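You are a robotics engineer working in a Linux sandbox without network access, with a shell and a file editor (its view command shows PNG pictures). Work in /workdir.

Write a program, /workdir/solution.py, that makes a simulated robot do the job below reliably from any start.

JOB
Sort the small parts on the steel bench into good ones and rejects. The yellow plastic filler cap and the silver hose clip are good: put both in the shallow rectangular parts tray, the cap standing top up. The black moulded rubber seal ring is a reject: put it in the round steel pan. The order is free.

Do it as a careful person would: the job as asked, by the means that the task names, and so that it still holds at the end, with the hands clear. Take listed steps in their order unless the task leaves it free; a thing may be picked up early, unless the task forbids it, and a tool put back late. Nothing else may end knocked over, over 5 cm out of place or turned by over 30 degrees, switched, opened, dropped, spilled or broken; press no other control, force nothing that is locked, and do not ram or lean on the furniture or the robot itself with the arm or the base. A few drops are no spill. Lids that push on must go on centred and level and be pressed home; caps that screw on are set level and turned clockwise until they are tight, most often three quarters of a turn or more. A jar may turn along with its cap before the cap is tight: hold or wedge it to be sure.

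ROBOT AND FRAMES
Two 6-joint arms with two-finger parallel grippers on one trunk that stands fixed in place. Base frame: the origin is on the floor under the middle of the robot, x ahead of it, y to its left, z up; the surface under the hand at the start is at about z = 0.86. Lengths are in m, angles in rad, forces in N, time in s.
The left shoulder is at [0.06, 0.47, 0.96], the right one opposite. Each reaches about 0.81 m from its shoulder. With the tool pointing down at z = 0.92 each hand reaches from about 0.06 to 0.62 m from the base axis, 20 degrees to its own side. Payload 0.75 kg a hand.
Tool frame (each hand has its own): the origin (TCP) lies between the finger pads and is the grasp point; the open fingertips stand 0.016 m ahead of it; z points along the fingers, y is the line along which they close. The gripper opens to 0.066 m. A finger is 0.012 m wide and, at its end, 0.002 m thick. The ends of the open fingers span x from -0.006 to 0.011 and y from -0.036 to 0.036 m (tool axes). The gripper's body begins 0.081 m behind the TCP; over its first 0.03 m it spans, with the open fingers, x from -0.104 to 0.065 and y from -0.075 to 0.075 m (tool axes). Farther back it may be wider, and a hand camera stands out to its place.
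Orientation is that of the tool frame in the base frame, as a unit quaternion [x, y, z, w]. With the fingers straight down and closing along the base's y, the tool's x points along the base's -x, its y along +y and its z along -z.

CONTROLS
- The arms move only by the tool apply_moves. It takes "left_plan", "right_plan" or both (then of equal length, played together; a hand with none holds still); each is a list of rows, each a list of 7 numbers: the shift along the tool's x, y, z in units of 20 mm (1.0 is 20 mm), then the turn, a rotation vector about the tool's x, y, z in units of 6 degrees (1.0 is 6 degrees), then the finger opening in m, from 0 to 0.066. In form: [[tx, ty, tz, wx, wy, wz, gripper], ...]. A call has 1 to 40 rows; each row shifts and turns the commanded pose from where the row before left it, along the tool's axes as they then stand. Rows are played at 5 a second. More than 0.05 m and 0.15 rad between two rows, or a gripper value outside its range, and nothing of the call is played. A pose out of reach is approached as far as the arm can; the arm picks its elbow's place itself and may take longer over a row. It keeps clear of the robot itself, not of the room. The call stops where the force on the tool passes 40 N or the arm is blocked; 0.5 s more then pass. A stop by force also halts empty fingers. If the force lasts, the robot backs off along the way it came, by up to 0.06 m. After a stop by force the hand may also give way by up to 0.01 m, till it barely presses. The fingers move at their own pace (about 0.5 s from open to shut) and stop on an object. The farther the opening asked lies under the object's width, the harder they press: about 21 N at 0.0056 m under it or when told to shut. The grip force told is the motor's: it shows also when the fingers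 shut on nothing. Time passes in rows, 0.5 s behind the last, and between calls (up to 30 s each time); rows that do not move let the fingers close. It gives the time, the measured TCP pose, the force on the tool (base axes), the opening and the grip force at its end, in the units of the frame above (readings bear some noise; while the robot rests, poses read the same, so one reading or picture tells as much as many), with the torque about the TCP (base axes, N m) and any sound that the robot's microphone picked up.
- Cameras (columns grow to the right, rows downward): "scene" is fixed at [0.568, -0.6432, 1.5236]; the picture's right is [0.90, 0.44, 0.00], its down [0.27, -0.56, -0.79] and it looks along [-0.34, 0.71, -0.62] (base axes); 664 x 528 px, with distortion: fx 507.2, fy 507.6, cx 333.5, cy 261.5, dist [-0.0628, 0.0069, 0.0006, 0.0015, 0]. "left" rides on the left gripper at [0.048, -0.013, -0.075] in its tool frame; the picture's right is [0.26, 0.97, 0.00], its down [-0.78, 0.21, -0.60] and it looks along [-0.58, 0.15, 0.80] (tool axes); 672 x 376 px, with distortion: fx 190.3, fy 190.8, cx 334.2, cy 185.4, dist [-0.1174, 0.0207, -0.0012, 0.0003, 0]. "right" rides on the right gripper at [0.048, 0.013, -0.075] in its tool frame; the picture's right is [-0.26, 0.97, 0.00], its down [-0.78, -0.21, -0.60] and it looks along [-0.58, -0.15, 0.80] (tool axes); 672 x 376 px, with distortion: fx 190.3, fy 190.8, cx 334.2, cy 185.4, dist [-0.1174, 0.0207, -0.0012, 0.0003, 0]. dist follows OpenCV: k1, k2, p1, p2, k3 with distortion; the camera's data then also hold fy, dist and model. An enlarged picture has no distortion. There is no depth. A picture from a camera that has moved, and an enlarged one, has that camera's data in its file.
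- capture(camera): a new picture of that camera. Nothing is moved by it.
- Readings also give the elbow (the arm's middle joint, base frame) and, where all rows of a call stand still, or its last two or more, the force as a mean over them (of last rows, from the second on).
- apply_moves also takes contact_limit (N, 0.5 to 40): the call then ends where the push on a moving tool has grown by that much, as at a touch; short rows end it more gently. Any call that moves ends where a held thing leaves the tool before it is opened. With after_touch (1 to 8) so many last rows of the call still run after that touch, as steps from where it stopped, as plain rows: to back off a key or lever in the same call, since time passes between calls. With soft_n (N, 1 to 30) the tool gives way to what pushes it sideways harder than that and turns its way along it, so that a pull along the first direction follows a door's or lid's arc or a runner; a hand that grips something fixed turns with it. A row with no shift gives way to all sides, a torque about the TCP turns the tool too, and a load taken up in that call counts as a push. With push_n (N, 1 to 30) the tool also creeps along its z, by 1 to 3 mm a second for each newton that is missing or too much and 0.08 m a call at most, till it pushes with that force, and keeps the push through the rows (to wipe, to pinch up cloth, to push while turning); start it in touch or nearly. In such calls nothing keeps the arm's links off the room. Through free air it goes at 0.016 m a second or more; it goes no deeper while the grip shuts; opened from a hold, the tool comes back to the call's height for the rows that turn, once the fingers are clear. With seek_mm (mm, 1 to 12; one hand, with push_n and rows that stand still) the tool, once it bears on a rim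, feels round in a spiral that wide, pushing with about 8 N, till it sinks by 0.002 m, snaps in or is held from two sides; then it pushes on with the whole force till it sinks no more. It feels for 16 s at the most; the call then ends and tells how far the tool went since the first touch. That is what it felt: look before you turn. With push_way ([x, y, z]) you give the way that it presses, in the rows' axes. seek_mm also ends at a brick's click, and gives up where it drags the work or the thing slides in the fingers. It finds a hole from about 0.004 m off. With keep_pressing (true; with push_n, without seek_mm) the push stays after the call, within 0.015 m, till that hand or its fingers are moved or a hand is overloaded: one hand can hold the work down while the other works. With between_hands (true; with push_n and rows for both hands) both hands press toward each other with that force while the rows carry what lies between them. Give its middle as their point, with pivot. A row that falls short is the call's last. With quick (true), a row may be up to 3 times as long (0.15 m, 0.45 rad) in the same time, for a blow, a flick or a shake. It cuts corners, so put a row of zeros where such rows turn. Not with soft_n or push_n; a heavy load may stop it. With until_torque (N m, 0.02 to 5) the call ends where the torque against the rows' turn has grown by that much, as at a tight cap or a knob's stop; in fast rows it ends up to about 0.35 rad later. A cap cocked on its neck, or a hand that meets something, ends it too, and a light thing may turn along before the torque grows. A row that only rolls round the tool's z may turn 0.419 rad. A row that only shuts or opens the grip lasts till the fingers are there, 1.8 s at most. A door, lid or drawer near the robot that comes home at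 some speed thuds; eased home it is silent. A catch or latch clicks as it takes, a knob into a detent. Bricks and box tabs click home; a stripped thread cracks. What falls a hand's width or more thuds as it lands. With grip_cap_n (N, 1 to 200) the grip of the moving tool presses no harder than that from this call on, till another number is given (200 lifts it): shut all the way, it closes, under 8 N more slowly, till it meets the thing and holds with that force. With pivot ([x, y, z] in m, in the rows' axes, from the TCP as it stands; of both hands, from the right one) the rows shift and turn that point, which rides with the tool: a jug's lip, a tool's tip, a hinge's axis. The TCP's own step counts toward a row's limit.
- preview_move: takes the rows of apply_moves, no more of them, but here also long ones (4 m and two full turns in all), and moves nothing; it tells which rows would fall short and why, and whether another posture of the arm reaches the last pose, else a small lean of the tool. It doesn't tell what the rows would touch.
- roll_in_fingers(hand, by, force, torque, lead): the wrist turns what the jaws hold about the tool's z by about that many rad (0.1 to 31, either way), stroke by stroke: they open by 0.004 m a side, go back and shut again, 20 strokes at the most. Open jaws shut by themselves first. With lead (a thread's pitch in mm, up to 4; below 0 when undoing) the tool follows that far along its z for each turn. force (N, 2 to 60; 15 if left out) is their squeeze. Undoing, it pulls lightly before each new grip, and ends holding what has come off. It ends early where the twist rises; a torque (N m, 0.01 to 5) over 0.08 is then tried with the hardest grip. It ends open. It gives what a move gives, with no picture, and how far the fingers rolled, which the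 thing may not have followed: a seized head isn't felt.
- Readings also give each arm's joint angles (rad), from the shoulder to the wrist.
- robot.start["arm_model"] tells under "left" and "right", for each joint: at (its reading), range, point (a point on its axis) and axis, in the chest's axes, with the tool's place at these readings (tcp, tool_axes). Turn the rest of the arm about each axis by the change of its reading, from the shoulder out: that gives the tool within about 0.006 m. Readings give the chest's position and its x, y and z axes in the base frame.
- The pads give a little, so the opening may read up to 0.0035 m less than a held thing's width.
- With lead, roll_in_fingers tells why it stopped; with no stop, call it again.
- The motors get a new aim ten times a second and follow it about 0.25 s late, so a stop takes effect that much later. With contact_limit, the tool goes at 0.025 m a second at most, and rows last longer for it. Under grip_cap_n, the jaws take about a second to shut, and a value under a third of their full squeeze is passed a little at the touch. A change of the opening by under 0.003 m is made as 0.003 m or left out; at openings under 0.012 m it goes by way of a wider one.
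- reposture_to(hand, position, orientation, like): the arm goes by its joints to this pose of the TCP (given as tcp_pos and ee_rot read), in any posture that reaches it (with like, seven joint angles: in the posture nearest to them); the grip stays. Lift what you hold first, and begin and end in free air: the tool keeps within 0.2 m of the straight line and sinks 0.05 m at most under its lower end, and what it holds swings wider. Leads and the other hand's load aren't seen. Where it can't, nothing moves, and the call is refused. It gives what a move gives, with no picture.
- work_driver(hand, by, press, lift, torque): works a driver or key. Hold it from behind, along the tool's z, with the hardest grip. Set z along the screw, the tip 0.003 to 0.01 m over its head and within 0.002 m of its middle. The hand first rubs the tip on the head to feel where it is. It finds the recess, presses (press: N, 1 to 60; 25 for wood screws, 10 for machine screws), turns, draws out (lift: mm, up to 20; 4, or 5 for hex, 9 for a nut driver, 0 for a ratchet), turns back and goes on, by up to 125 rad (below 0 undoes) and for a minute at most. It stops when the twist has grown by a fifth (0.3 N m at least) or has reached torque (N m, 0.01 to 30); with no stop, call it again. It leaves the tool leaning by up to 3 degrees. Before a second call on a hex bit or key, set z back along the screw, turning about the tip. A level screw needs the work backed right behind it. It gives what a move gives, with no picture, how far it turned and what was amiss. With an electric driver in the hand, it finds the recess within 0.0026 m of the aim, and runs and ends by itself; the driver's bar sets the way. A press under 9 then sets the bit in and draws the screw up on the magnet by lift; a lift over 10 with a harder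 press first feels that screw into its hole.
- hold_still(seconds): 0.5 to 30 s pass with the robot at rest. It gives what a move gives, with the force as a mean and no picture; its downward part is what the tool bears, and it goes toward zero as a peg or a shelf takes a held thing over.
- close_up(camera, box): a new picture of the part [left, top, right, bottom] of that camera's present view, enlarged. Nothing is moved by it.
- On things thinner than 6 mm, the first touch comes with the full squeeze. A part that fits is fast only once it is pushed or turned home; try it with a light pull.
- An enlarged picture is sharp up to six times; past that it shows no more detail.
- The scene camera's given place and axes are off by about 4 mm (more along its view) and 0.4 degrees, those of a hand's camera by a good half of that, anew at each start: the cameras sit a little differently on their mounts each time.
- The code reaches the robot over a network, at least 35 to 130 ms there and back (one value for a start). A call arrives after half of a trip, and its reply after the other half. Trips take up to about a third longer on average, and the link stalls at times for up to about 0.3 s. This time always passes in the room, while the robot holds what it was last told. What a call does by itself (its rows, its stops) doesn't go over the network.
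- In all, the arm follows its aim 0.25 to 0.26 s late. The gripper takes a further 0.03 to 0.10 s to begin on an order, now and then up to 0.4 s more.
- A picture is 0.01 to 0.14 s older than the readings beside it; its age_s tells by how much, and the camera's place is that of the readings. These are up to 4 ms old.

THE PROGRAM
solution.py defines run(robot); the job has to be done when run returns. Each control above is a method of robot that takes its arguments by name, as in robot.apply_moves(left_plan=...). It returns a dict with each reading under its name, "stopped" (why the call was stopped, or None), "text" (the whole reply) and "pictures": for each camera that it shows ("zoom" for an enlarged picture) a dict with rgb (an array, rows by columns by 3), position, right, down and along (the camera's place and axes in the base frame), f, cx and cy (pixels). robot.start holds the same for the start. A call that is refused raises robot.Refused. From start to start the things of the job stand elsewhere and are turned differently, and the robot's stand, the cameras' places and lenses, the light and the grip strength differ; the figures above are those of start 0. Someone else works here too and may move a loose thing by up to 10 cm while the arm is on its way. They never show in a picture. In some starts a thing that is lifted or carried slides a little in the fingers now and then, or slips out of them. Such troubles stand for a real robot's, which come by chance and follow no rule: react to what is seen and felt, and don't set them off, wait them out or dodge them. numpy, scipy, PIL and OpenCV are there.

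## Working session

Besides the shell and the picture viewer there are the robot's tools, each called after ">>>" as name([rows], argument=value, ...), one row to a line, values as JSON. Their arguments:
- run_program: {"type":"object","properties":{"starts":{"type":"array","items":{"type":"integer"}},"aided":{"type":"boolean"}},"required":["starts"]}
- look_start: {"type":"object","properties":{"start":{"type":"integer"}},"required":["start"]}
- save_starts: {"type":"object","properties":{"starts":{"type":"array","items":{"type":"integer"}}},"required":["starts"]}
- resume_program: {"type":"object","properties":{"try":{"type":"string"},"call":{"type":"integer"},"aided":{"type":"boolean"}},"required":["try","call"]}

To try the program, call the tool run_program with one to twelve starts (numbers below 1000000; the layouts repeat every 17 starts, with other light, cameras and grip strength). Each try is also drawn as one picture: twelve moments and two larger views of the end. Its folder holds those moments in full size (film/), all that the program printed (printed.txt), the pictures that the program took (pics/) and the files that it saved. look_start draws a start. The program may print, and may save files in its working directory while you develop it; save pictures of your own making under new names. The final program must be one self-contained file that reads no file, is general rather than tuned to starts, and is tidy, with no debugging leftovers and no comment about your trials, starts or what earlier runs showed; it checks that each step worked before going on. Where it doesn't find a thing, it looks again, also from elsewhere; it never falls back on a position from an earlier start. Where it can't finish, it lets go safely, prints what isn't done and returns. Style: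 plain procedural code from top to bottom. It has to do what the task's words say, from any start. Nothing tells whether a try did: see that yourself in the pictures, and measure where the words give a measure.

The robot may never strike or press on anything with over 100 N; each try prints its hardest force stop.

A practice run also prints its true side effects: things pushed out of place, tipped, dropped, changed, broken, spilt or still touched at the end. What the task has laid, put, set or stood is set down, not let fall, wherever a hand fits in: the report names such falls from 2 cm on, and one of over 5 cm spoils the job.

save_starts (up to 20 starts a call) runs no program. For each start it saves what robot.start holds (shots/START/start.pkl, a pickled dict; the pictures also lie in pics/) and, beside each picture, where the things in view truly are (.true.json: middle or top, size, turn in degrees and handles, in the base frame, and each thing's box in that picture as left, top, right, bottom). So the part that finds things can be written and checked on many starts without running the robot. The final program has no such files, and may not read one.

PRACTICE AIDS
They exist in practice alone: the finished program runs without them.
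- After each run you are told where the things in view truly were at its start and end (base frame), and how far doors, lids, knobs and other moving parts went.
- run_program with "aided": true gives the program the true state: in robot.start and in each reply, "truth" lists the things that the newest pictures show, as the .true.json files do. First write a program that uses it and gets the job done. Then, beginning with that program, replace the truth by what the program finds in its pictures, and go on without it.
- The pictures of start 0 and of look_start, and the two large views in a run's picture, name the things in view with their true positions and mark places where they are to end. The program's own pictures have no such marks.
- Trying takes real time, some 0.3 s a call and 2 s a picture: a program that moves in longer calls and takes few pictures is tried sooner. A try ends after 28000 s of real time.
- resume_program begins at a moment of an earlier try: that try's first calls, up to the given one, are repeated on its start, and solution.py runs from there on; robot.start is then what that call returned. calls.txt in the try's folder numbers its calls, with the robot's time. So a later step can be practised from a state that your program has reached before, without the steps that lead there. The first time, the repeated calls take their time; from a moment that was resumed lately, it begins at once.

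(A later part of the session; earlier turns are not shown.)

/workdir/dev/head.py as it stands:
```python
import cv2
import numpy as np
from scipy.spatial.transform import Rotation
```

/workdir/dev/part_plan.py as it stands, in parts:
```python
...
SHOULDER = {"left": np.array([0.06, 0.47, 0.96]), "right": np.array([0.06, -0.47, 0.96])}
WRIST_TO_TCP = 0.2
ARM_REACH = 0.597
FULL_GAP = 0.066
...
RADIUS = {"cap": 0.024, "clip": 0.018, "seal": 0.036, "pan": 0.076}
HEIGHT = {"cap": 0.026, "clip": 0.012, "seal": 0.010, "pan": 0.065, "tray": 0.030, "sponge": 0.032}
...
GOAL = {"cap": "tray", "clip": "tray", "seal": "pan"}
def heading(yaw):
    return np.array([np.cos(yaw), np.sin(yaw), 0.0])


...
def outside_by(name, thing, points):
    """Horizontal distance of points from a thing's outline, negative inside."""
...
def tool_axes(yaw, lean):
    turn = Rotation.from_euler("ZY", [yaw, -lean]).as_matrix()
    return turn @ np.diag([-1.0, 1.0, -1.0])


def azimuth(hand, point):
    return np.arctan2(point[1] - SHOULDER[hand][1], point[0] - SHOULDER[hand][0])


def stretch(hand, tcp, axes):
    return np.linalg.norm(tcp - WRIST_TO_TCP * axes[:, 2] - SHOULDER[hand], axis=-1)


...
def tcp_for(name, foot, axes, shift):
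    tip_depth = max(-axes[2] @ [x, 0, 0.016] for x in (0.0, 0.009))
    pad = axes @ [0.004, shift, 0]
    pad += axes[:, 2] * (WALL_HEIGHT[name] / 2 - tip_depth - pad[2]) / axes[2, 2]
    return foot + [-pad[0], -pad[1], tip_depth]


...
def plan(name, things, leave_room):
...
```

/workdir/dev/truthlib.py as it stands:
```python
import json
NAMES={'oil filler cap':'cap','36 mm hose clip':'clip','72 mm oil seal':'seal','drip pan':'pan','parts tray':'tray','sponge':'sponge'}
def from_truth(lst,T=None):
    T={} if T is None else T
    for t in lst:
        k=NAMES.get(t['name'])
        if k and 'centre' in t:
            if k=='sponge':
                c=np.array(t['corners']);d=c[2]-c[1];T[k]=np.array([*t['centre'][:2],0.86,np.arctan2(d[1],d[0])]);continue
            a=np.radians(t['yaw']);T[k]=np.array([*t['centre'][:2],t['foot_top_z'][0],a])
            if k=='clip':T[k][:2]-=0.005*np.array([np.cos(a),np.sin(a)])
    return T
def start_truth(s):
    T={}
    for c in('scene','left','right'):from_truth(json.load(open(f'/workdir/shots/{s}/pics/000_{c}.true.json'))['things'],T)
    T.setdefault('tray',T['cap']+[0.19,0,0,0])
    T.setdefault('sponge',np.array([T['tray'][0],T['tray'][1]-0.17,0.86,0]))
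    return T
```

```bash
cd /workdir/dev; cat > part_move.py <<'E'


def pose_of(now, hand):
    return np.array(now[hand + "_tcp_pos"]), Rotation.from_quat(now[hand + "_ee_rot"]).as_matrix()


def rows_between(start, start_axes, end, end_axes, gap, step):
    turn = Rotation.from_matrix(start_axes.T @ end_axes).as_rotvec()
    count = int(max(1, np.ceil(np.linalg.norm(end - start) / step), np.ceil(np.linalg.norm(turn) / 0.12)))
    rows = []
    for i in range(count):
        axes = start_axes @ Rotation.from_rotvec(turn * i / count).as_matrix()
        shift = axes.T @ (end - start) / count
        rows.append([*(shift / 0.02).tolist(), *(np.degrees(turn) / count / 6).tolist(), float(gap)])
    return rows


def play(robot, now, hand, rows):
    for first in range(0, len(rows), 40):
        now.update(robot.apply_moves(**{hand + "_plan": rows[first:first + 40]}))
        trace(now, hand, len(rows))
        if now["stopped"]:
            return False
    return True


def within_reach(hand, tcp, axes):
    tcp = np.array(tcp, float)
    back = -heading(azimuth(hand, tcp - WRIST_TO_TCP * axes[:, 2]))
    for _ in range(150):
        if stretch(hand, tcp, axes) < ARM_REACH + 0.003:
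            break
        tcp += 0.002 * back
    return tcp


def move(robot, now, hand, tcp, axes, gap, tolerance=0.012, step=0.025):
    tcp = within_reach(hand, tcp, axes)
    for _ in range(4):
        if not play(robot, now, hand, rows_between(*pose_of(now, hand), tcp, axes, gap, step)):
            return False
        if np.linalg.norm(pose_of(now, hand)[0] - tcp) < tolerance:
            return True
    return np.linalg.norm(pose_of(now, hand)[0] - tcp) < tolerance + 0.01


def set_gap(robot, now, hand, gap):
    return play(robot, now, hand, [[0, 0, 0, 0, 0, 0, float(gap)]] * 3)


def rise(robot, now, hand, height, gap):
    tcp, axes = pose_of(now, hand)
    for level in (tcp[2] + 0.045, height):
        if pose_of(now, hand)[0][2] < height - 0.005 and not move(robot, now, hand, [*tcp[:2], min(level, height)], axes, gap, step=0.015):
            return False
    return True


def touch_down(robot, now, hand, tcp, axes, gap):
    lag = 0.0
    for _ in range(30):
        here, here_axes = pose_of(now, hand)
        step = np.clip(0.6 * (here[2] - tcp[2] - 0.002), 0.003, 0.015) if lag == 0 else 0.003
        aim = here + 0.7 * (within_reach(hand, [*tcp[:2], here[2] - step], axes) - here)
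        aim[2] = here[2] - step
        if not play(robot, now, hand, rows_between(here, here_axes, aim, axes, gap, 0.008)):
            return None
        height = pose_of(now, hand)[0][2]
        lag = lag + step - (here[2] - height) if here[2] - height < 0.3 * step else 0.0
        if lag > (0.0045 if height < tcp[2] + 0.006 else 0.016):
            here, here_axes = pose_of(now, hand)
            play(robot, now, hand, rows_between(here, here_axes, here + [0, 0, 0.8 * lag], here_axes, gap, 0.008))
            return height - tcp[2]
    return None


def park(robot, now, hand):
    side = np.sign(SHOULDER[hand][1])
    rise(robot, now, hand, 0.99, now[hand + "_finger_gap"])
    move(robot, now, hand, [0.26, 0.53 * side, 1.12], tool_axes(0.3 * side, 0), FULL_GAP, 0.03, 0.035)
E
cat > aided_tail.py <<'E'
import pickle
LOG=[];TR=[]
def trace(now,hand,n):
    TR.append(f"{now['t']} {hand} n={n} {now[hand+'_tcp_pos']} gap {now[hand+'_finger_gap']} gf {now[hand+'_gripper_force']} F {now[hand+'_wrist_force']} {now['stopped'] or ''} {'SHORT' if 'out of reach' in now['text'] else ''}")
def project(cam,P):
    d=np.asarray(P,float)-cam['position']
    z=d@cam['along'];x=d@cam['right']/z;y=d@cam['down']/z
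    if 'dist' in cam:
        k1,k2,p1,p2,k3=cam['dist'];r2=x*x+y*y;g=1+r2*(k1+r2*(k2+r2*k3))
        x,y=x*g+2*p1*x*y+p2*(r2+2*x*x),y*g+p1*(r2+2*y*y)+2*p2*x*y
    return np.stack([cam['f']*x+cam['cx'],cam.get('fy',cam['f'])*y+cam['cy']],-1)
def shot(robot,now,T,tag,camera,name,at=None,half=None,full=None):
    if at is None:
        r=robot.capture(camera=camera);pic=r['pictures'][camera]
    else:
        uv=project(full,at+np.array([[a,b,0.005] for a in(-half,half) for b in(-half,half)]));h,w=full['rgb'].shape[:2]
        box=np.clip(np.r_[uv.min(0),uv.max(0)],0,[w-1,h-1,w-1,h-1]).astype(int).tolist()
        if box[2]-box[0]<12 or box[3]-box[1]<12: return
        r=robot.close_up(camera=camera,box=box);pic=r['pictures']['zoom']
    from_truth(r['truth'],T)
    LOG.append(dict(tag=tag,camera=camera,name=name,pic=pic,T={k:v.copy() for k,v in T.items()},now={k:v for k,v in now.items() if k.endswith(('tcp_pos','ee_rot','gap'))},raw=r['truth']))
    return pic
def run(robot):
    now=dict(robot.start);T=from_truth(now['truth'])
    for h in SHOULDER: park(robot,now,h)
    sc=shot(robot,now,T,'survey','scene',None)
    for k in('cap','clip','seal'): shot(robot,now,T,'szoom','scene',k,T[k][:3],0.05,sc)
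    for t in LOG[0]['raw']:
        if t['name'] in('wrench socket','62 mm ball bearing','valve spring'): shot(robot,now,T,'other','scene',t['name'],np.array([*t['centre'][:2],0.87]),0.05,sc)
    for rnd in range(7):
        todo=[n for n in GOAL if outside_by(GOAL[n],T[GOAL[n]],T[n])>-0.01]
        if not todo: break
        n=todo[0]
        c,g,p=plan(n,T,n=='cap' and 'clip' in todo);h=g['hand'];axes=tool_axes(g['yaw'],g['lean']);TR.append(f'== {n} {g} {p}')
        part=T[n].copy();tcp=tcp_for(n,part[:3],axes,g['shift'])
        move(robot,now,h,[*tcp[:2],1.0],axes,g['gap'],0.02,0.035)
        for up in(0.065,HEIGHT[n]+0.01):
            move(robot,now,h,tcp+[0,0,up],axes,g['gap'],0.006)
            if up>0.06: full=shot(robot,now,T,'hoverfull',h,n)
            else:
                full=dict(full);q,Q=pose_of(now,h);q0,Q0=last;D=Q@Q0.T
                full.update({k:D@full[k] for k in('right','down','along')},position=q+D@(full['position']-q0))
            last=pose_of(now,h)
            shot(robot,now,T,'hover%d'%(up<0.06),h,n,part[:3],RADIUS[n]+0.025,full)
        if np.linalg.norm(T[n][:2]-part[:2])>0.004:
            print('moved',n,T[n]-part,now['t']);park(robot,now,h);shot(robot,now,T,'survey','scene',None);continue
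        d=touch_down(robot,now,h,tcp,axes,g['gap']);set_gap(robot,now,h,0)
        print(n,h,'lean %.0f'%np.degrees(g['lean']),'touch',d and round(d*1000,1),'gap',now[h+'_finger_gap'],now[h+'_gripper_force'],'xy',np.round((pose_of(now,h)[0]-tcp)*1000,1))
        top=tcp[2]+HEIGHT[GOAL[n]]+0.025
        ok=rise(robot,now,h,top,0)
        axes=tool_axes(p['yaw'],g['lean']);tcp=tcp_for(n,p['spot'],axes,g['shift'])
        ok=ok and move(robot,now,h,[*tcp[:2],top],axes,0,0.008,0.02)
        if ok:
            shot(robot,now,T,'goalhand',h,n);shot(robot,now,T,'goalscene','scene',n)
            d=touch_down(robot,now,h,tcp,axes,0);print('  set',d and round(d*1000,1),now[h+'_finger_gap'],now['stopped'])
            set_gap(robot,now,h,g['width']+0.012);rise(robot,now,h,tcp[2]+0.065,g['width']+0.012);set_gap(robot,now,h,FULL_GAP)
            full=shot(robot,now,T,'afterfull',h,n);shot(robot,now,T,'after',h,n,p['spot'],RADIUS[n]+0.03,full)
            print('  off',np.round((T[n][:3]-p['spot'])*1000,1))
        else: print('  LOST',now['t'],now['stopped'],now[h+'_finger_gap'],now[h+'_tcp_pos'])
        park(robot,now,h);sc=shot(robot,now,T,'survey','scene',None)
        print('  ',[(t['centre'],t['tilt']) for t in LOG[-1]['raw'] if NAMES.get(t['name'])==n])
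        shot(robot,now,T,'szoom','scene',n,T[n][:3],0.05,sc)
    pickle.dump(LOG,open('log.pkl','wb'));open('trace.txt','w').write('\n'.join(TR))
E
cat head.py part_plan.py part_move.py truthlib.py aided_tail.py > ../solution.py
```

```text
(no output)
```

>>> run_program(starts=[4], aided=true)

```text
start 4: the program ran to its end; ended at 136 s after 137 calls; force stops 0; side effects: none; picture: runs/005_start4/film.png
truly, at the start (base frame, m): oil filler cap middle [0.43, -0.03, 0.873], turned -90.0 degrees; parts tray top [0.62, -0.03, 0.863], turned -90.0 degrees; 36 mm hose clip middle [0.448, -0.162, 0.866], turned -158.0 degrees; 72 mm oil seal middle [0.401, 0.071, 0.865], turned -150.0 degrees; drip pan middle [0.45, 0.279, 0.893], turned 89.0 degrees; fitting bench bushes drawer middle [0.442, 0.06, 0.721], slid to 0.0 (shut 0.0, open 0.288); parts tray middle [0.62, -0.03, 0.875], turned -90.0 degrees; sponge middle [0.62, -0.2, 0.876]
truly, at the end (base frame, m): oil filler cap middle [0.594, -0.098, 0.876], turned -146.0 degrees; parts tray top [0.619, -0.032, 0.863], turned -90.0 degrees; 36 mm hose clip middle [0.638, -0.052, 0.869], turned -145.0 degrees; 72 mm oil seal middle [0.453, 0.258, 0.869], turned -120.0 degrees; drip pan middle [0.449, 0.279, 0.893], turned 89.0 degrees
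truly, parts that move: fitting bench bushes drawer slides from 0 (shut) to 288 (open) mm: 0 at the start, 0 to 0 on the way, 0 at the end; fitting bench springs drawer slides from 0 (shut) to 288 (open) mm: 0 at the start, 0 to 0 on the way, 0 at the end; valve spring retainer slides from 0 (shut) to 18 (open) mm: -0 at the start, -0 to -0 on the way, -0 at the end
cap right lean 30 touch -4.4 gap 0.0469 22.6 xy [ 2.2 -1.4 -4.9]
  set 0.5 0.0469 None
  off [-6.  2.  0.]
   [([0.594, -0.098, 0.876], 0)]
clip right lean 40 touch -1.7 gap 0.033 23.1 xy [ 1.1 -1.9 -2.4]
  set -4.0 0.0323 None
  off [3.1 2.9 0. ]
   [([0.638, -0.052, 0.869], 0)]
seal left lean 0 touch -0.2 gap 0.0085 22.9 xy [-2.8 -1.9 -0.6]
  set 3.8 0.0085 None
  off [ 3.3 -1.   1. ]
   [([0.453, 0.258, 0.869], 0)]
```

```bash
cd /workdir; ls runs; cut -c1-150 runs/005_start4/trace.txt | sed -n 1,50p
```

```text
002_start0
003_start0
004_start11
005_start4
3.0 left n=12 [0.2568, 0.5294, 1.117] gap 0.066 gf 0.0 F [-6.7, -2.2, -8.1]  
6.2 right n=13 [0.2566, -0.5292, 1.1169] gap 0.066 gf 0.0 F [-8.0, 3.7, -9.4]  
== cap {'name': 'cap', 'hand': 'right', 'lean': np.float64(0.5235987755982988), 'yaw': np.float64(0.8716037370732271), 'shift': 0.0, 'width': 0.046, '
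10.6 right n=16 [0.4328, -0.0392, 0.9961] gap 0.066 gf 0.1 F [-12.0, -14.6, -3.9]  
11.9 right n=3 [0.4323, -0.0263, 0.9501] gap 0.066 gf 0.1 F [2.3, 1.8, 6.5]  
12.7 right n=1 [0.4293, -0.0297, 0.9419] gap 0.066 gf 0.0 F [3.9, 5.7, 3.3]  
13.9 right n=2 [0.4283, -0.0322, 0.9168] gap 0.066 gf 0.1 F [3.1, 4.4, 6.4]  
15.0 right n=2 [0.4276, -0.0309, 0.9017] gap 0.066 gf 0.1 F [3.2, 4.3, 6.9]  
16.0 right n=2 [0.4285, -0.0312, 0.8883] gap 0.066 gf 0.1 F [3.7, 3.9, 7.2]  
16.8 right n=1 [0.4286, -0.0315, 0.8832] gap 0.066 gf 0.1 F [2.5, 4.0, 5.6]  
17.6 right n=1 [0.4287, -0.0312, 0.8799] gap 0.066 gf 0.0 F [0.6, 1.1, 5.8]  
18.4 right n=1 [0.4297, -0.0308, 0.8778] gap 0.066 gf 0.0 F [2.7, 3.5, 5.4]  
19.2 right n=1 [0.4291, -0.0314, 0.8742] gap 0.066 gf 0.0 F [-2.9, -0.7, 3.5]  
20.0 right n=1 [0.4292, -0.0315, 0.8739] gap 0.066 gf 0.0 F [-5.1, -5.3, 6.9]  
20.8 right n=1 [0.4292, -0.0314, 0.874] gap 0.066 gf 0.0 F [-5.8, -6.1, 8.9]  
21.6 right n=1 [0.4293, -0.0314, 0.8739] gap 0.066 gf 0.0 F [-8.1, -8.9, 4.0]  
23.0 right n=3 [0.4311, -0.0327, 0.8735] gap 0.0469 gf 22.6 F [-2.3, -2.4, 5.2]  
24.4 right n=4 [0.4262, -0.0377, 0.888] gap 0.0469 gf 23.3 F [-1.7, -1.8, -10.7]  
25.6 right n=3 [0.4305, -0.0329, 0.918] gap 0.0469 gf 22.8 F [-0.9, -1.4, -9.6]  
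26.6 right n=2 [0.4306, -0.0324, 0.9332] gap 0.0469 gf 22.9 F [-1.0, -1.7, -9.6]  
29.0 right n=9 [0.5959, -0.0951, 0.9556] gap 0.0469 gf 23.2 F [-23.9, -20.4, -5.3]  
30.0 right n=2 [0.5987, -0.1, 0.9433] gap 0.0469 gf 23.0 F [5.9, 5.9, 7.2]  
30.8 right n=1 [0.5973, -0.1025, 0.932] gap 0.0469 gf 23.3 F [6.0, 4.6, 6.1]  
32.0 right n=2 [0.5989, -0.1014, 0.9172] gap 0.0469 gf 22.9 F [1.9, 1.7, 5.1]  
33.0 right n=2 [0.5987, -0.0996, 0.9028] gap 0.0469 gf 23.2 F [6.3, 4.8, 6.0]  
34.0 right n=2 [0.5983, -0.0998, 0.8911] gap 0.0469 gf 22.8 F [5.8, 5.4, 5.3]  
34.8 right n=1 [0.5992, -0.1011, 0.8863] gap 0.0469 gf 23.0 F [4.5, 4.2, 6.1]  
35.6 right n=1 [0.5992, -0.1012, 0.8836] gap 0.0469 gf 23.5 F [7.4, 4.4, 5.6]  
36.4 right n=1 [0.5995, -0.1002, 0.8816] gap 0.0469 gf 23.0 F [12.7, 12.0, 9.4]  
37.3 right n=1 [0.5999, -0.0999, 0.8816] gap 0.0469 gf 22.8 F [-8.0, -7.4, 6.4]  
38.1 right n=1 [0.5997, -0.1, 0.8819] gap 0.0469 gf 22.4 F [-20.4, -20.3, 3.4]  
38.9 right n=1 [0.5987, -0.1003, 0.882] gap 0.0469 gf 22.8 F [-22.5, -20.7, 2.1]  
40.3 right n=3 [0.5977, -0.0986, 0.8821] gap 0.0575 gf 0.0 F [2.8, 2.1, 6.8]  
41.8 right n=4 [0.5946, -0.0996, 0.9065] gap 0.0578 gf 0.2 F [-17.1, -15.6, -6.8]  
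42.8 right n=2 [0.597, -0.0993, 0.9164] gap 0.0578 gf 0.0 F [-7.7, -6.6, -7.3]  
44.0 right n=3 [0.595, -0.1009, 0.945] gap 0.0578 gf 0.0 F [29.1, 25.2, 2.7]  
45.4 right n=3 [0.5951, -0.101, 0.9451] gap 0.066 gf 0.0 F [13.0, 11.0, -2.5]  
47.0 right n=4 [0.5843, -0.1113, 0.9884] gap 0.066 gf 0.0 F [15.7, 14.1, -1.2]  
50.8 right n=16 [0.2577, -0.5359, 1.119] gap 0.066 gf 0.1 F [1.7, 0.3, -9.3]  
== clip {'name': 'clip', 'hand': 'right', 'lean': np.float64(0.6981317007977318), 'yaw': np.float64(0.4935953494270071), 'shift': 0.0, 'width': 0.035,
54.4 right n=13 [0.4468, -0.1707, 1.0013] gap 0.0558 gf 0.1 F [-11.2, -10.9, -2.1]  
55.6 right n=3 [0.4532, -0.1573, 0.9517] gap 0.0558 gf 0.0 F [2.4, 2.6, 6.3]  
56.4 right n=1 [0.4477, -0.161, 0.9409] gap 0.0558 gf 0.1 F [1.9, 4.3, 5.6]  
57.6 right n=2 [0.4486, -0.1624, 0.9024] gap 0.0558 gf 0.0 F [2.4, 3.9, 6.2]  
58.8 right n=2 [0.4505, -0.1633, 0.8883] gap 0.0558 gf 0.1 F [1.9, 2.2, 5.5]  
59.5 right n=1 [0.449, -0.1617, 0.8834] gap 0.0558 gf 0.1 F [2.1, 4.3, 6.3]  
60.4 right n=1 [0.4483, -0.1625, 0.8802] gap 0.0558 gf 0.1 F [2.2, 3.0, 4.6]  
61.1 right n=1 [0.448, -0.1627, 0.8772] gap 0.0558 gf 0.1 F [1.6, 3.7, 5.2]  
62.0 right n=1 [0.4487, -0.1626, 0.8766] gap 0.0558 gf 0.0 F [-0.7, 2.2, 7.7]  
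62.9 right n=1 [0.4487, -0.1624, 0.8763] gap 0.0561 gf 1.1 F [-6.2, -0.4, 13.8]  
```

View /workdir/runs/005_start4/film.png

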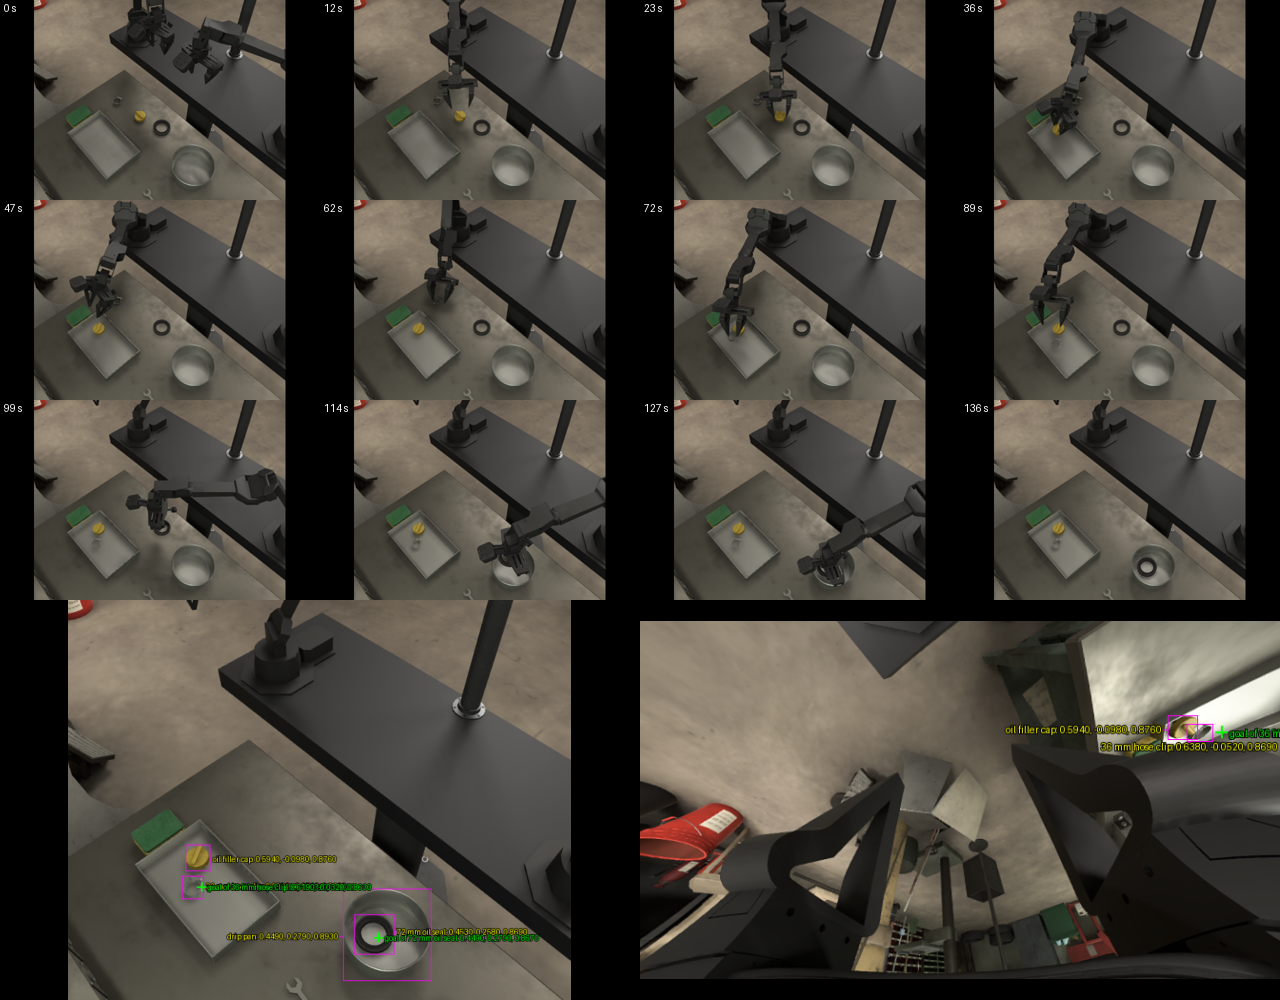

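>>> run_program(starts=[102,103,104,105,107,108,109,110,111], aided=true)

```text
start 102: the program ran to its end; ended at 142 s after 150 calls; force stops 0; side effects: none; picture: runs/006_start102/film.png
truly, at the start (base frame, m): oil filler cap middle [0.33, -0.08, 0.873], turned -90.0 degrees; parts tray top [0.52, -0.08, 0.863], turned -90.0 degrees; 36 mm hose clip middle [0.357, -0.238, 0.866], turned -155.0 degrees; 72 mm oil seal middle [0.356, 0.036, 0.865], turned -140.0 degrees; drip pan middle [0.323, 0.208, 0.893], turned -180.0 degrees; sponge middle [0.52, -0.25, 0.876]; parts tray middle [0.52, -0.08, 0.875], turned -90.0 degrees; combination spanner middle [0.53, 0.259, 0.864], turned -96.0 degrees; fitting bench bushes drawer middle [0.342, 0.01, 0.721], slid to 0.0 (shut 0.0, open 0.288)
truly, at the end (base frame, m): oil filler cap middle [0.502, -0.133, 0.876], turned -153.0 degrees; parts tray top [0.52, -0.081, 0.863], turned -90.0 degrees; 36 mm hose clip middle [0.529, -0.057, 0.869], turned -128.0 degrees; 72 mm oil seal middle [0.342, 0.207, 0.869], turned -151.0 degrees; drip pan middle [0.327, 0.211, 0.893], turned -180.0 degrees; 62 mm ball bearing middle [0.59, 0.4, 0.869], turned -90.0 degrees
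truly, parts that move: fitting bench bushes drawer slides from 0 (shut) to 288 (open) mm: 0 at the start, 0 to 0 on the way, 0 at the end; fitting bench sockets drawer slides from 0 (shut) to 288 (open) mm: 0 at the start, 0 to 0 on the way, 0 at the end; valve spring retainer slides from 0 (shut) to 18 (open) mm: -0 at the start, -0 to -0 on the way, -0 at the end
cap right lean 5 touch -0.5 gap 0.0456 25.8 xy [ 2.9 -1.8 -0.7]
  set -0.4 0.0456 None
  off [ 2. -3.  0.]
   [([0.502, -0.133, 0.876], 0)]
moved clip [-0.00765969  0.09501166  0.         -0.20943951] 54.0
clip right lean 20 touch 0.6 gap 0.0331 26.3 xy [-1.4  1.6  0.6]
  set 3.2 0.0328 None
  off [ 2.1 -2.1  0. ]
   [([0.529, -0.057, 0.869], 0)]
seal left lean 5 touch -2.0 gap 0.0086 26.4 xy [ 7.7  5.2 -2.2]
  set -0.3 0.0086 None
  off [-1. -1.  1.]
   [([0.342, 0.207, 0.869], 0)]

start 103: the program ran to its end; ended at 139 s after 134 calls; force stops 0; side effects: none; picture: runs/006_start103/film.png
truly, at the start (base frame, m): oil filler cap middle [0.38, 0.02, 0.873], turned -90.0 degrees; parts tray top [0.57, 0.02, 0.863], turned -90.0 degrees; 36 mm hose clip middle [0.412, -0.137, 0.866], turned -10.0 degrees; 72 mm oil seal middle [0.387, 0.108, 0.865], turned 177.0 degrees; drip pan middle [0.393, 0.297, 0.893], turned -74.0 degrees; sponge middle [0.57, -0.15, 0.876]; parts tray middle [0.57, 0.02, 0.875], turned -90.0 degrees; combination spanner middle [0.58, 0.359, 0.864], turned -96.0 degrees; fitting bench bushes drawer middle [0.392, 0.11, 0.721], slid to 0.0 (shut 0.0, open 0.288)
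truly, at the end (base frame, m): oil filler cap middle [0.56, 0.064, 0.876], turned -28.0 degrees; parts tray top [0.569, 0.019, 0.863], turned -90.0 degrees; 36 mm hose clip middle [0.59, -0.021, 0.869], turned 26.0 degrees; 72 mm oil seal middle [0.397, 0.273, 0.869], turned -148.0 degrees; drip pan middle [0.392, 0.294, 0.893], turned -74.0 degrees
truly, parts that move: fitting bench bushes drawer slides from 0 (shut) to 288 (open) mm: 0 at the start, 0 to 0 on the way, 0 at the end; fitting bench springs drawer slides from 0 (shut) to 288 (open) mm: 0 at the start, 0 to 0 on the way, 0 at the end; valve spring retainer slides from 0 (shut) to 18 (open) mm: -0 at the start, -0 to -0 on the way, -0 at the end
cap left lean 25 touch -1.4 gap 0.0464 32.9 xy [-0.6 -1.1 -1.4]
  set -1.8 0.0464 None
  off [-9. -5.  0.]
   [([0.561, 0.065, 0.876], 0)]
clip right lean 30 touch 4.1 gap 0.0039 33.0 xy [-2.3 -1.7 -2.4]
  set 2.0 0.0039 None
  off [ 5.5 -3.2  0. ]
   [([0.59, -0.021, 0.869], 0)]
seal left lean 0 touch 0.4 gap 0.0087 32.7 xy [-3.1 -3.2  0.1]
  set 1.3 0.0083 None
  off [-1.5 -4.8  1. ]
   [([0.397, 0.273, 0.869], 0)]

start 104: the program ran to its end; ended at 144 s after 149 calls; force stops 0; side effects: none; picture: runs/006_start104/film.png
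truly, at the start (base frame, m): oil filler cap middle [0.38, 0.12, 0.873], turned -90.0 degrees; parts tray top [0.57, 0.12, 0.863], turned -90.0 degrees; 36 mm hose clip middle [0.392, -0.059, 0.866], turned 108.0 degrees; 72 mm oil seal middle [0.332, 0.206, 0.865], turned -142.0 degrees; drip pan middle [0.409, 0.472, 0.893], turned -69.0 degrees; combination spanner middle [0.58, 0.459, 0.864], turned -96.0 degrees; parts tray middle [0.57, 0.12, 0.875], turned -90.0 degrees; fitting bench bushes drawer middle [0.392, 0.21, 0.721], slid to 0.0 (shut 0.0, open 0.288)
truly, at the end (base frame, m): oil filler cap middle [0.559, 0.177, 0.876], turned -70.0 degrees; parts tray top [0.568, 0.127, 0.863], turned -90.0 degrees; 36 mm hose clip middle [0.561, 0.09, 0.869], turned 177.0 degrees; 72 mm oil seal middle [0.422, 0.456, 0.869], turned -86.0 degrees; drip pan middle [0.407, 0.476, 0.893], turned -69.0 degrees; combination spanner middle [0.58, 0.459, 0.864], turned -96.0 degrees
truly, parts that move: fitting bench bushes drawer slides from 0 (shut) to 288 (open) mm: 0 at the start, 0 to 0 on the way, 0 at the end; fitting bench springs drawer slides from 0 (shut) to 288 (open) mm: 0 at the start, 0 to 0 on the way, 0 at the end; valve spring retainer slides from 0 (shut) to 18 (open) mm: -0 at the start, -0 to -0 on the way, -0 at the end
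moved cap [ 0.055      -0.01        0.          0.03490659] 10.3
cap left lean 10 touch -0.4 gap 0.0472 33.1 xy [ 0.2  0.7 -1.3]
  set -0.6 0.0472 None
  off [1. 3. 0.]
   [([0.561, 0.173, 0.876], 0)]
clip left lean 25 touch -6.7 gap 0.0328 33.4 xy [ 1.7  0.8 -7.9]
  set 1.1 0.0328 None
  off [-3.   6.7  0. ]
   [([0.561, 0.09, 0.869], 0)]
seal left lean 0 touch -1.4 gap 0.0084 33.2 xy [ 1.   0.6 -1.8]
  set 1.0 0.0084 None
  off [5.8 2.7 1. ]
   [([0.422, 0.456, 0.869], 0)]

start 105: the program crashed; ended at 10 s after 14 calls; force stops 0; side effects: none; picture: runs/006_start105/film.png
truly, at the start (base frame, m): oil filler cap middle [0.33, -0.18, 0.873], turned -90.0 degrees; parts tray top [0.52, -0.18, 0.863], turned -90.0 degrees; 36 mm hose clip middle [0.262, -0.186, 0.866], turned 66.0 degrees; 72 mm oil seal middle [0.296, -0.076, 0.865], turned -162.0 degrees; drip pan middle [0.342, 0.138, 0.893], turned -162.0 degrees; sponge middle [0.52, -0.35, 0.876]; parts tray middle [0.52, -0.18, 0.875], turned -90.0 degrees; 62 mm ball bearing middle [0.59, 0.3, 0.869], turned -90.0 degrees; piston middle [0.69, 0.44, 0.894], turned -90.0 degrees; valve tappet middle [0.68, 0.6, 0.884], turned -90.0 degrees; plain rocker bush middle [0.64, 0.67, 0.874], turned -90.0 degrees; valve spring retainer middle [0.69, 0.26, 0.899], slid to -0.0 (shut 0.0, open 0.018); combination spanner middle [0.53, 0.159, 0.864], turned -96.0 degrees; valve spring middle [0.69, 0.26, 0.874], turned -90.0 degrees
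truly, at the end (base frame, m): oil filler cap middle [0.396, -0.156, 0.873], turned -89.0 degrees; parts tray top [0.52, -0.18, 0.863], turned -90.0 degrees; 36 mm hose clip middle [0.262, -0.186, 0.866], turned 66.0 degrees; 72 mm oil seal middle [0.296, -0.076, 0.865], turned -162.0 degrees; drip pan middle [0.342, 0.138, 0.893], turned -162.0 degrees; parts tray middle [0.52, -0.18, 0.875], turned -90.0 degrees; sponge middle [0.52, -0.35, 0.876]; combination spanner middle [0.53, 0.159, 0.864], turned -96.0 degrees; wrench socket middle [0.65, 0.08, 0.879], turned -90.0 degrees
truly, parts that move: valve spring retainer slides from 0 (shut) to 18 (open) mm: -0 at the start, -0 to -0 on the way, -0 at the end
moved cap [0.066      0.024      0.         0.01745329] 10.1
Traceback (most recent call last):
  File "solution.py", line 309, in run
    print('moved',n,T[n]-part,now['t']);park(robot,now,h);shot(robot,now,T,'survey','scene',None);continue
                                        ~~~~^^^^^^^^^^^^^
  File "solution.py", line 244, in park
    rise(robot, now, hand, 0.99, now[hand + "_finger_gap"])
    ~~~~^^^^^^^^^^^^^^^^^^^^^^^^^^^^^^^^^^^^^^^^^^^^^^^^^^^
  File "solution.py", line 219, in rise
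    if pose_of(now, hand)[0][2] < height - 0.005 and not move(robot, now, hand, [*tcp[:2], min(level, height)], axes, gap, step=0.015):
                                                         ~~~~^^^^^^^^^^^^^^^^^^^^^^^^^^^^^^^^^^^^^^^^^^^^^^^^^^^^^^^^^^^^^^^^^^^^^^^^^
  File "solution.py", line 205, in move
    if not play(robot, now, hand, rows_between(*pose_of(now, hand), tcp, axes, gap, step)):
           ~~~~^^^^^^^^^^^^^^^^^^^^^^^^^^^^^^^^^^^^^^^^^^^^^^^^^^^^^^^^^^^^^^^^^^^^^^^^^^^
  File "solution.py", line 185, in play
    now.update(robot.apply_moves(**{hand + "_plan": rows[first:first + 40]}))
               ~~~~~~~~~~~~~~~~~^^^^^^^^^^^^^^^^^^^^^^^^^^^^^^^^^^^^^^^^^^^^
Refused: 0.0661 is not a number from 0 to 0.066

start 107: the program ran to its end; ended at 147 s after 146 calls; force stops 0; side effects: none; picture: runs/006_start107/film.png
truly, at the start (base frame, m): oil filler cap middle [0.38, 0.07, 0.873], turned -90.0 degrees; parts tray top [0.57, 0.07, 0.863], turned -90.0 degrees; 36 mm hose clip middle [0.36, -0.068, 0.866], turned 71.0 degrees; 72 mm oil seal middle [0.326, 0.199, 0.865], turned 97.0 degrees; drip pan middle [0.433, 0.476, 0.893], turned 111.0 degrees; combination spanner middle [0.58, 0.409, 0.864], turned -96.0 degrees; parts tray middle [0.57, 0.07, 0.875], turned -90.0 degrees; fitting bench bushes drawer middle [0.392, 0.16, 0.721], slid to 0.0 (shut 0.0, open 0.288); wrench socket middle [0.7, 0.33, 0.879], turned -90.0 degrees
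truly, at the end (base frame, m): oil filler cap middle [0.556, 0.127, 0.876], turned -30.0 degrees; parts tray top [0.568, 0.069, 0.863], turned -90.0 degrees; 36 mm hose clip middle [0.576, 0.062, 0.869], turned 107.0 degrees; 72 mm oil seal middle [0.436, 0.457, 0.869], turned 136.0 degrees; drip pan middle [0.432, 0.473, 0.893], turned 111.0 degrees; combination spanner middle [0.58, 0.409, 0.864], turned -96.0 degrees
truly, parts that move: fitting bench bushes drawer slides from 0 (shut) to 288 (open) mm: 0 at the start, 0 to 0 on the way, 0 at the end; fitting bench springs drawer slides from 0 (shut) to 288 (open) mm: 0 at the start, 0 to 0 on the way, 0 at the end; valve spring retainer slides from 0 (shut) to 18 (open) mm: -0 at the start, -0 to -0 on the way, -0 at the end
cap left lean 20 touch 3.6 gap 0.0458 32.8 xy [-1.  -1.6  3.1]
  set 0.2 0.0458 None
  off [-1. -3.  0.]
   [([0.559, 0.127, 0.876], 0)]
clip left lean 30 touch 7.2 gap 0.0326 33.2 xy [-3.7 -1.1  6.4]
  set 5.8 0.0326 None
  off [-3.5 -1.8  0. ]
   [([0.576, 0.062, 0.869], 0)]
seal left lean 0 touch 1.6 gap 0.0096 32.7 xy [-2.3 -1.7  1.1]
  set 0.8 0.0093 None
  off [-4.2 -0.3  1. ]
   [([0.436, 0.457, 0.869], 0)]

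start 108: the program ran to its end; ended at 125 s after 135 calls; force stops 0; side effects: none; picture: runs/006_start108/film.png
truly, at the start (base frame, m): oil filler cap middle [0.33, -0.18, 0.873], turned -90.0 degrees; parts tray top [0.52, -0.18, 0.863], turned -90.0 degrees; 36 mm hose clip middle [0.389, -0.314, 0.866], turned 156.0 degrees; 72 mm oil seal middle [0.353, -0.073, 0.865], turned 61.0 degrees; drip pan middle [0.34, 0.214, 0.893], turned -58.0 degrees; combination spanner middle [0.53, 0.159, 0.864], turned -96.0 degrees; parts tray middle [0.52, -0.18, 0.875], turned -90.0 degrees; sponge middle [0.52, -0.35, 0.876]; fitting bench bushes drawer middle [0.342, -0.09, 0.721], slid to 0.0 (shut 0.0, open 0.288); wrench socket middle [0.65, 0.08, 0.879], turned -90.0 degrees
truly, at the end (base frame, m): oil filler cap middle [0.498, -0.143, 0.876], turned -137.0 degrees; parts tray top [0.519, -0.177, 0.863], turned -90.0 degrees; 36 mm hose clip middle [0.532, -0.226, 0.869], turned -162.0 degrees; 72 mm oil seal middle [0.366, 0.219, 0.869], turned 106.0 degrees; drip pan middle [0.341, 0.214, 0.893], turned -58.0 degrees; sponge middle [0.52, -0.35, 0.876]
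truly, parts that move: fitting bench bushes drawer slides from 0 (shut) to 288 (open) mm: 0 at the start, 0 to 0 on the way, 0 at the end; fitting bench sockets drawer slides from 0 (shut) to 288 (open) mm: 0 at the start, 0 to 0 on the way, 0 at the end; fitting bench springs drawer slides from 0 (shut) to 288 (open) mm: 0 at the start, 0 to 0 on the way, 0 at the end; valve spring retainer slides from 0 (shut) to 18 (open) mm: -0 at the start, -0 to -0 on the way, -0 at the end
cap right lean 0 touch 2.0 gap 0.0462 33.0 xy [-1.3  1.6  1.4]
  set 1.8 0.046 None
  off [-1.  6.  0.]
   [([0.499, -0.144, 0.876], 0)]
clip right lean 5 touch 0.6 gap 0.0328 33.1 xy [1.3 1.  0.6]
  set 1.4 0.0325 None
  off [-3.2  3.5  0. ]
   [([0.532, -0.226, 0.869], 0)]
seal left lean 15 touch 0.4 gap 0.0115 32.6 xy [ 0.2 -0.2  0.7]
  set 2.3 0.0114 None
  off [3.7 2.9 1. ]
   [([0.366, 0.219, 0.869], 0)]

start 109: the program ran to its end; ended at 141 s after 135 calls; force stops 0; side effects: none; picture: runs/006_start109/film.png
truly, at the start (base frame, m): oil filler cap middle [0.43, -0.03, 0.873], turned -90.0 degrees; parts tray top [0.62, -0.03, 0.863], turned -90.0 degrees; 36 mm hose clip middle [0.469, -0.19, 0.866], turned 28.0 degrees; 72 mm oil seal middle [0.428, 0.082, 0.865], turned -126.0 degrees; drip pan middle [0.464, 0.28, 0.893], turned -90.0 degrees; fitting bench bushes drawer middle [0.442, 0.06, 0.721], slid to 0.0 (shut 0.0, open 0.288); sponge middle [0.62, -0.2, 0.876]; parts tray middle [0.62, -0.03, 0.875], turned -90.0 degrees
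truly, at the end (base frame, m): oil filler cap middle [0.596, -0.099, 0.876], turned -146.0 degrees; parts tray top [0.619, -0.032, 0.863], turned -90.0 degrees; 36 mm hose clip middle [0.644, -0.048, 0.869], turned 36.0 degrees; 72 mm oil seal middle [0.464, 0.263, 0.869], turned -118.0 degrees; drip pan middle [0.463, 0.278, 0.893], turned -90.0 degrees
truly, parts that move: fitting bench bushes drawer slides from 0 (shut) to 288 (open) mm: 0 at the start, 0 to 0 on the way, 0 at the end; fitting bench springs drawer slides from 0 (shut) to 288 (open) mm: 0 at the start, 0 to 0 on the way, 0 at the end; valve spring retainer slides from 0 (shut) to 18 (open) mm: -0 at the start, -0 to -0 on the way, -0 at the end
cap right lean 30 touch -1.6 gap 0.0461 25.0 xy [-1.4  1.2 -1.7]
  set 0.6 0.0461 None
  off [-4.  1.  0.]
   [([0.596, -0.099, 0.876], 0)]
clip right lean 40 touch -1.0 gap 0.0328 25.5 xy [ 0.1  0.8 -1.1]
  set -2.4 0.0326 None
  off [1.  1.1 0. ]
   [([0.644, -0.048, 0.869], 0)]
seal left lean 0 touch 1.7 gap 0.0087 25.2 xy [-1.  -2.   1.7]
  set 1.9 0.0086 None
  off [0. 3. 1.]
   [([0.464, 0.263, 0.869], 0)]

start 110: the program crashed; ended at 77 s after 82 calls; force stops 0; side effects: none; picture: runs/006_start110/film.png
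truly, at the start (base frame, m): oil filler cap middle [0.43, -0.08, 0.873], turned -90.0 degrees; parts tray top [0.62, -0.08, 0.863], turned -90.0 degrees; 36 mm hose clip middle [0.349, -0.125, 0.866], turned -110.0 degrees; 72 mm oil seal middle [0.397, 0.023, 0.865], turned 97.0 degrees; drip pan middle [0.449, 0.231, 0.893], turned 37.0 degrees; sponge middle [0.62, -0.25, 0.876]; parts tray middle [0.62, -0.08, 0.875], turned -90.0 degrees; fitting bench bushes drawer middle [0.442, 0.01, 0.721], slid to 0.0 (shut 0.0, open 0.288)
truly, at the end (base frame, m): oil filler cap middle [0.591, -0.144, 0.876], turned -132.0 degrees; parts tray top [0.62, -0.08, 0.863], turned -90.0 degrees; 36 mm hose clip middle [0.646, -0.106, 0.869], turned -148.0 degrees; 72 mm oil seal middle [0.397, 0.023, 0.865], turned 97.0 degrees; drip pan middle [0.449, 0.231, 0.893], turned 37.0 degrees; parts tray middle [0.62, -0.08, 0.875], turned -90.0 degrees; sponge middle [0.62, -0.25, 0.876]; left spark plug middle [0.92, -0.05, 0.972], turned -90.0 degrees; right spark plug middle [0.92, -0.19, 0.972], turned -90.0 degrees; left stud nut middle [0.92, 0.04, 0.953], turned -90.0 degrees; wrench socket middle [0.75, 0.18, 0.879], turned -90.0 degrees; right stud nut middle [0.92, -0.28, 0.953], turned -90.0 degrees; fitting bench bushes drawer middle [0.442, 0.01, 0.721], slid to 0.0 (shut 0.0, open 0.288); combination spanner middle [0.63, 0.259, 0.864], turned -96.0 degrees; fitting bench springs drawer middle [0.442, 0.01, 0.606], slid to 0.0 (shut 0.0, open 0.288); valve spring retainer middle [0.79, 0.29, 0.899], slid to -0.0 (shut 0.0, open 0.018)
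truly, parts that move: fitting bench bushes drawer slides from 0 (shut) to 288 (open) mm: 0 at the start, 0 to 0 on the way, 0 at the end; fitting bench sockets drawer slides from 0 (shut) to 288 (open) mm: 0 at the start, 0 to 0 on the way, 0 at the end; fitting bench springs drawer slides from 0 (shut) to 288 (open) mm: 0 at the start, 0 to 0 on the way, 0 at the end; valve spring retainer slides from 0 (shut) to 18 (open) mm: -0 at the start, -0 to -0 on the way, -0 at the end
cap right lean 15 touch 1.5 gap 0.0468 27.1 xy [ 0.8 -2.3  1.1]
  set 1.8 0.0468 None
  off [ 1. -4.  0.]
   [([0.591, -0.144, 0.876], 0)]
clip right lean 35 touch 0.8 gap 0.0325 26.8 xy [ 2.7 -1.7 -0.1]
  set 2.6 0.0322 None
  off [ 0.2 -3.4  0. ]
Traceback (most recent call last):
  File "solution.py", line 323, in run
    park(robot,now,h);sc=shot(robot,now,T,'survey','scene',None)
    ~~~~^^^^^^^^^^^^^
  File "solution.py", line 244, in park
    rise(robot, now, hand, 0.99, now[hand + "_finger_gap"])
    ~~~~^^^^^^^^^^^^^^^^^^^^^^^^^^^^^^^^^^^^^^^^^^^^^^^^^^^
  File "solution.py", line 219, in rise
    if pose_of(now, hand)[0][2] < height - 0.005 and not move(robot, now, hand, [*tcp[:2], min(level, height)], axes, gap, step=0.015):
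                                                         ~~~~^^^^^^^^^^^^^^^^^^^^^^^^^^^^^^^^^^^^^^^^^^^^^^^^^^^^^^^^^^^^^^^^^^^^^^^^^
  File "solution.py", line 205, in move
    if not play(robot, now, hand, rows_between(*pose_of(now, hand), tcp, axes, gap, step)):
           ~~~~^^^^^^^^^^^^^^^^^^^^^^^^^^^^^^^^^^^^^^^^^^^^^^^^^^^^^^^^^^^^^^^^^^^^^^^^^^^
  File "solution.py", line 185, in play
    now.update(robot.apply_moves(**{hand + "_plan": rows[first:first + 40]}))
               ~~~~~~~~~~~~~~~~~^^^^^^^^^^^^^^^^^^^^^^^^^^^^^^^^^^^^^^^^^^^^
Refused: 0.0661 is not a number from 0 to 0.066

start 111: the program ran to its end; ended at 146 s after 158 calls; force stops 1, the hardest at 40 N; side effects: none; picture: runs/006_start111/film.png
truly, at the start (base frame, m): oil filler cap middle [0.33, -0.08, 0.873], turned -90.0 degrees; parts tray top [0.52, -0.08, 0.863], turned -90.0 degrees; 36 mm hose clip middle [0.4, -0.271, 0.866], turned -158.0 degrees; 72 mm oil seal middle [0.35, 0.049, 0.865], turned 36.0 degrees; drip pan middle [0.4, 0.277, 0.893], turned -7.0 degrees; parts tray middle [0.52, -0.08, 0.875], turned -90.0 degrees; sponge middle [0.52, -0.25, 0.876]; combination spanner middle [0.53, 0.259, 0.864], turned -96.0 degrees; fitting bench bushes drawer middle [0.342, 0.01, 0.721], slid to 0.0 (shut 0.0, open 0.288)
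truly, at the end (base frame, m): oil filler cap middle [0.486, -0.116, 0.876], turned -150.0 degrees; parts tray top [0.513, -0.072, 0.863], turned -90.0 degrees; 36 mm hose clip middle [0.547, -0.054, 0.869], turned -124.0 degrees; 72 mm oil seal middle [0.399, 0.252, 0.869], turned 64.0 degrees; drip pan middle [0.399, 0.273, 0.893], turned -7.0 degrees; 62 mm ball bearing middle [0.59, 0.4, 0.869], turned -90.0 degrees
truly, parts that move: fitting bench bushes drawer slides from 0 (shut) to 288 (open) mm: 0 at the start, 0 to 0 on the way, 0 at the end; fitting bench sockets drawer slides from 0 (shut) to 288 (open) mm: 0 at the start, 0 to 0 on the way, 0 at the end; fitting bench springs drawer slides from 0 (shut) to 288 (open) mm: 0 at the start, 0 to 0 on the way, 0 at the end; valve spring retainer slides from 0 (shut) to 18 (open) mm: -0 at the start, -0 to -0 on the way, -0 at the end
cap right lean 5 touch 3.0 gap 0.0458 33.1 xy [-2.4  1.4  2.6]
  set 0.7 0.0454 None
  off [-7. 10.  0.]
   [([0.493, -0.12, 0.876], 0)]
moved clip [0.001 0.034 0.    0.   ] 54.7
clip right lean 20 touch -2.5 gap 0.0038 33.5 xy [ 2.8 -3.7 -2.8]
  set -0.2 0.0035 None
  off [19.8 -1.9  0. ]
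   [([0.547, -0.054, 0.869], 0)]
seal left lean 0 touch 1.2 gap 0.0083 32.6 xy [-0.1 -0.5  1.3]
  set 1.3 0.0083 None
  off [ 1.4 -5.1  1. ]
   [([0.399, 0.252, 0.869], 0)]
```

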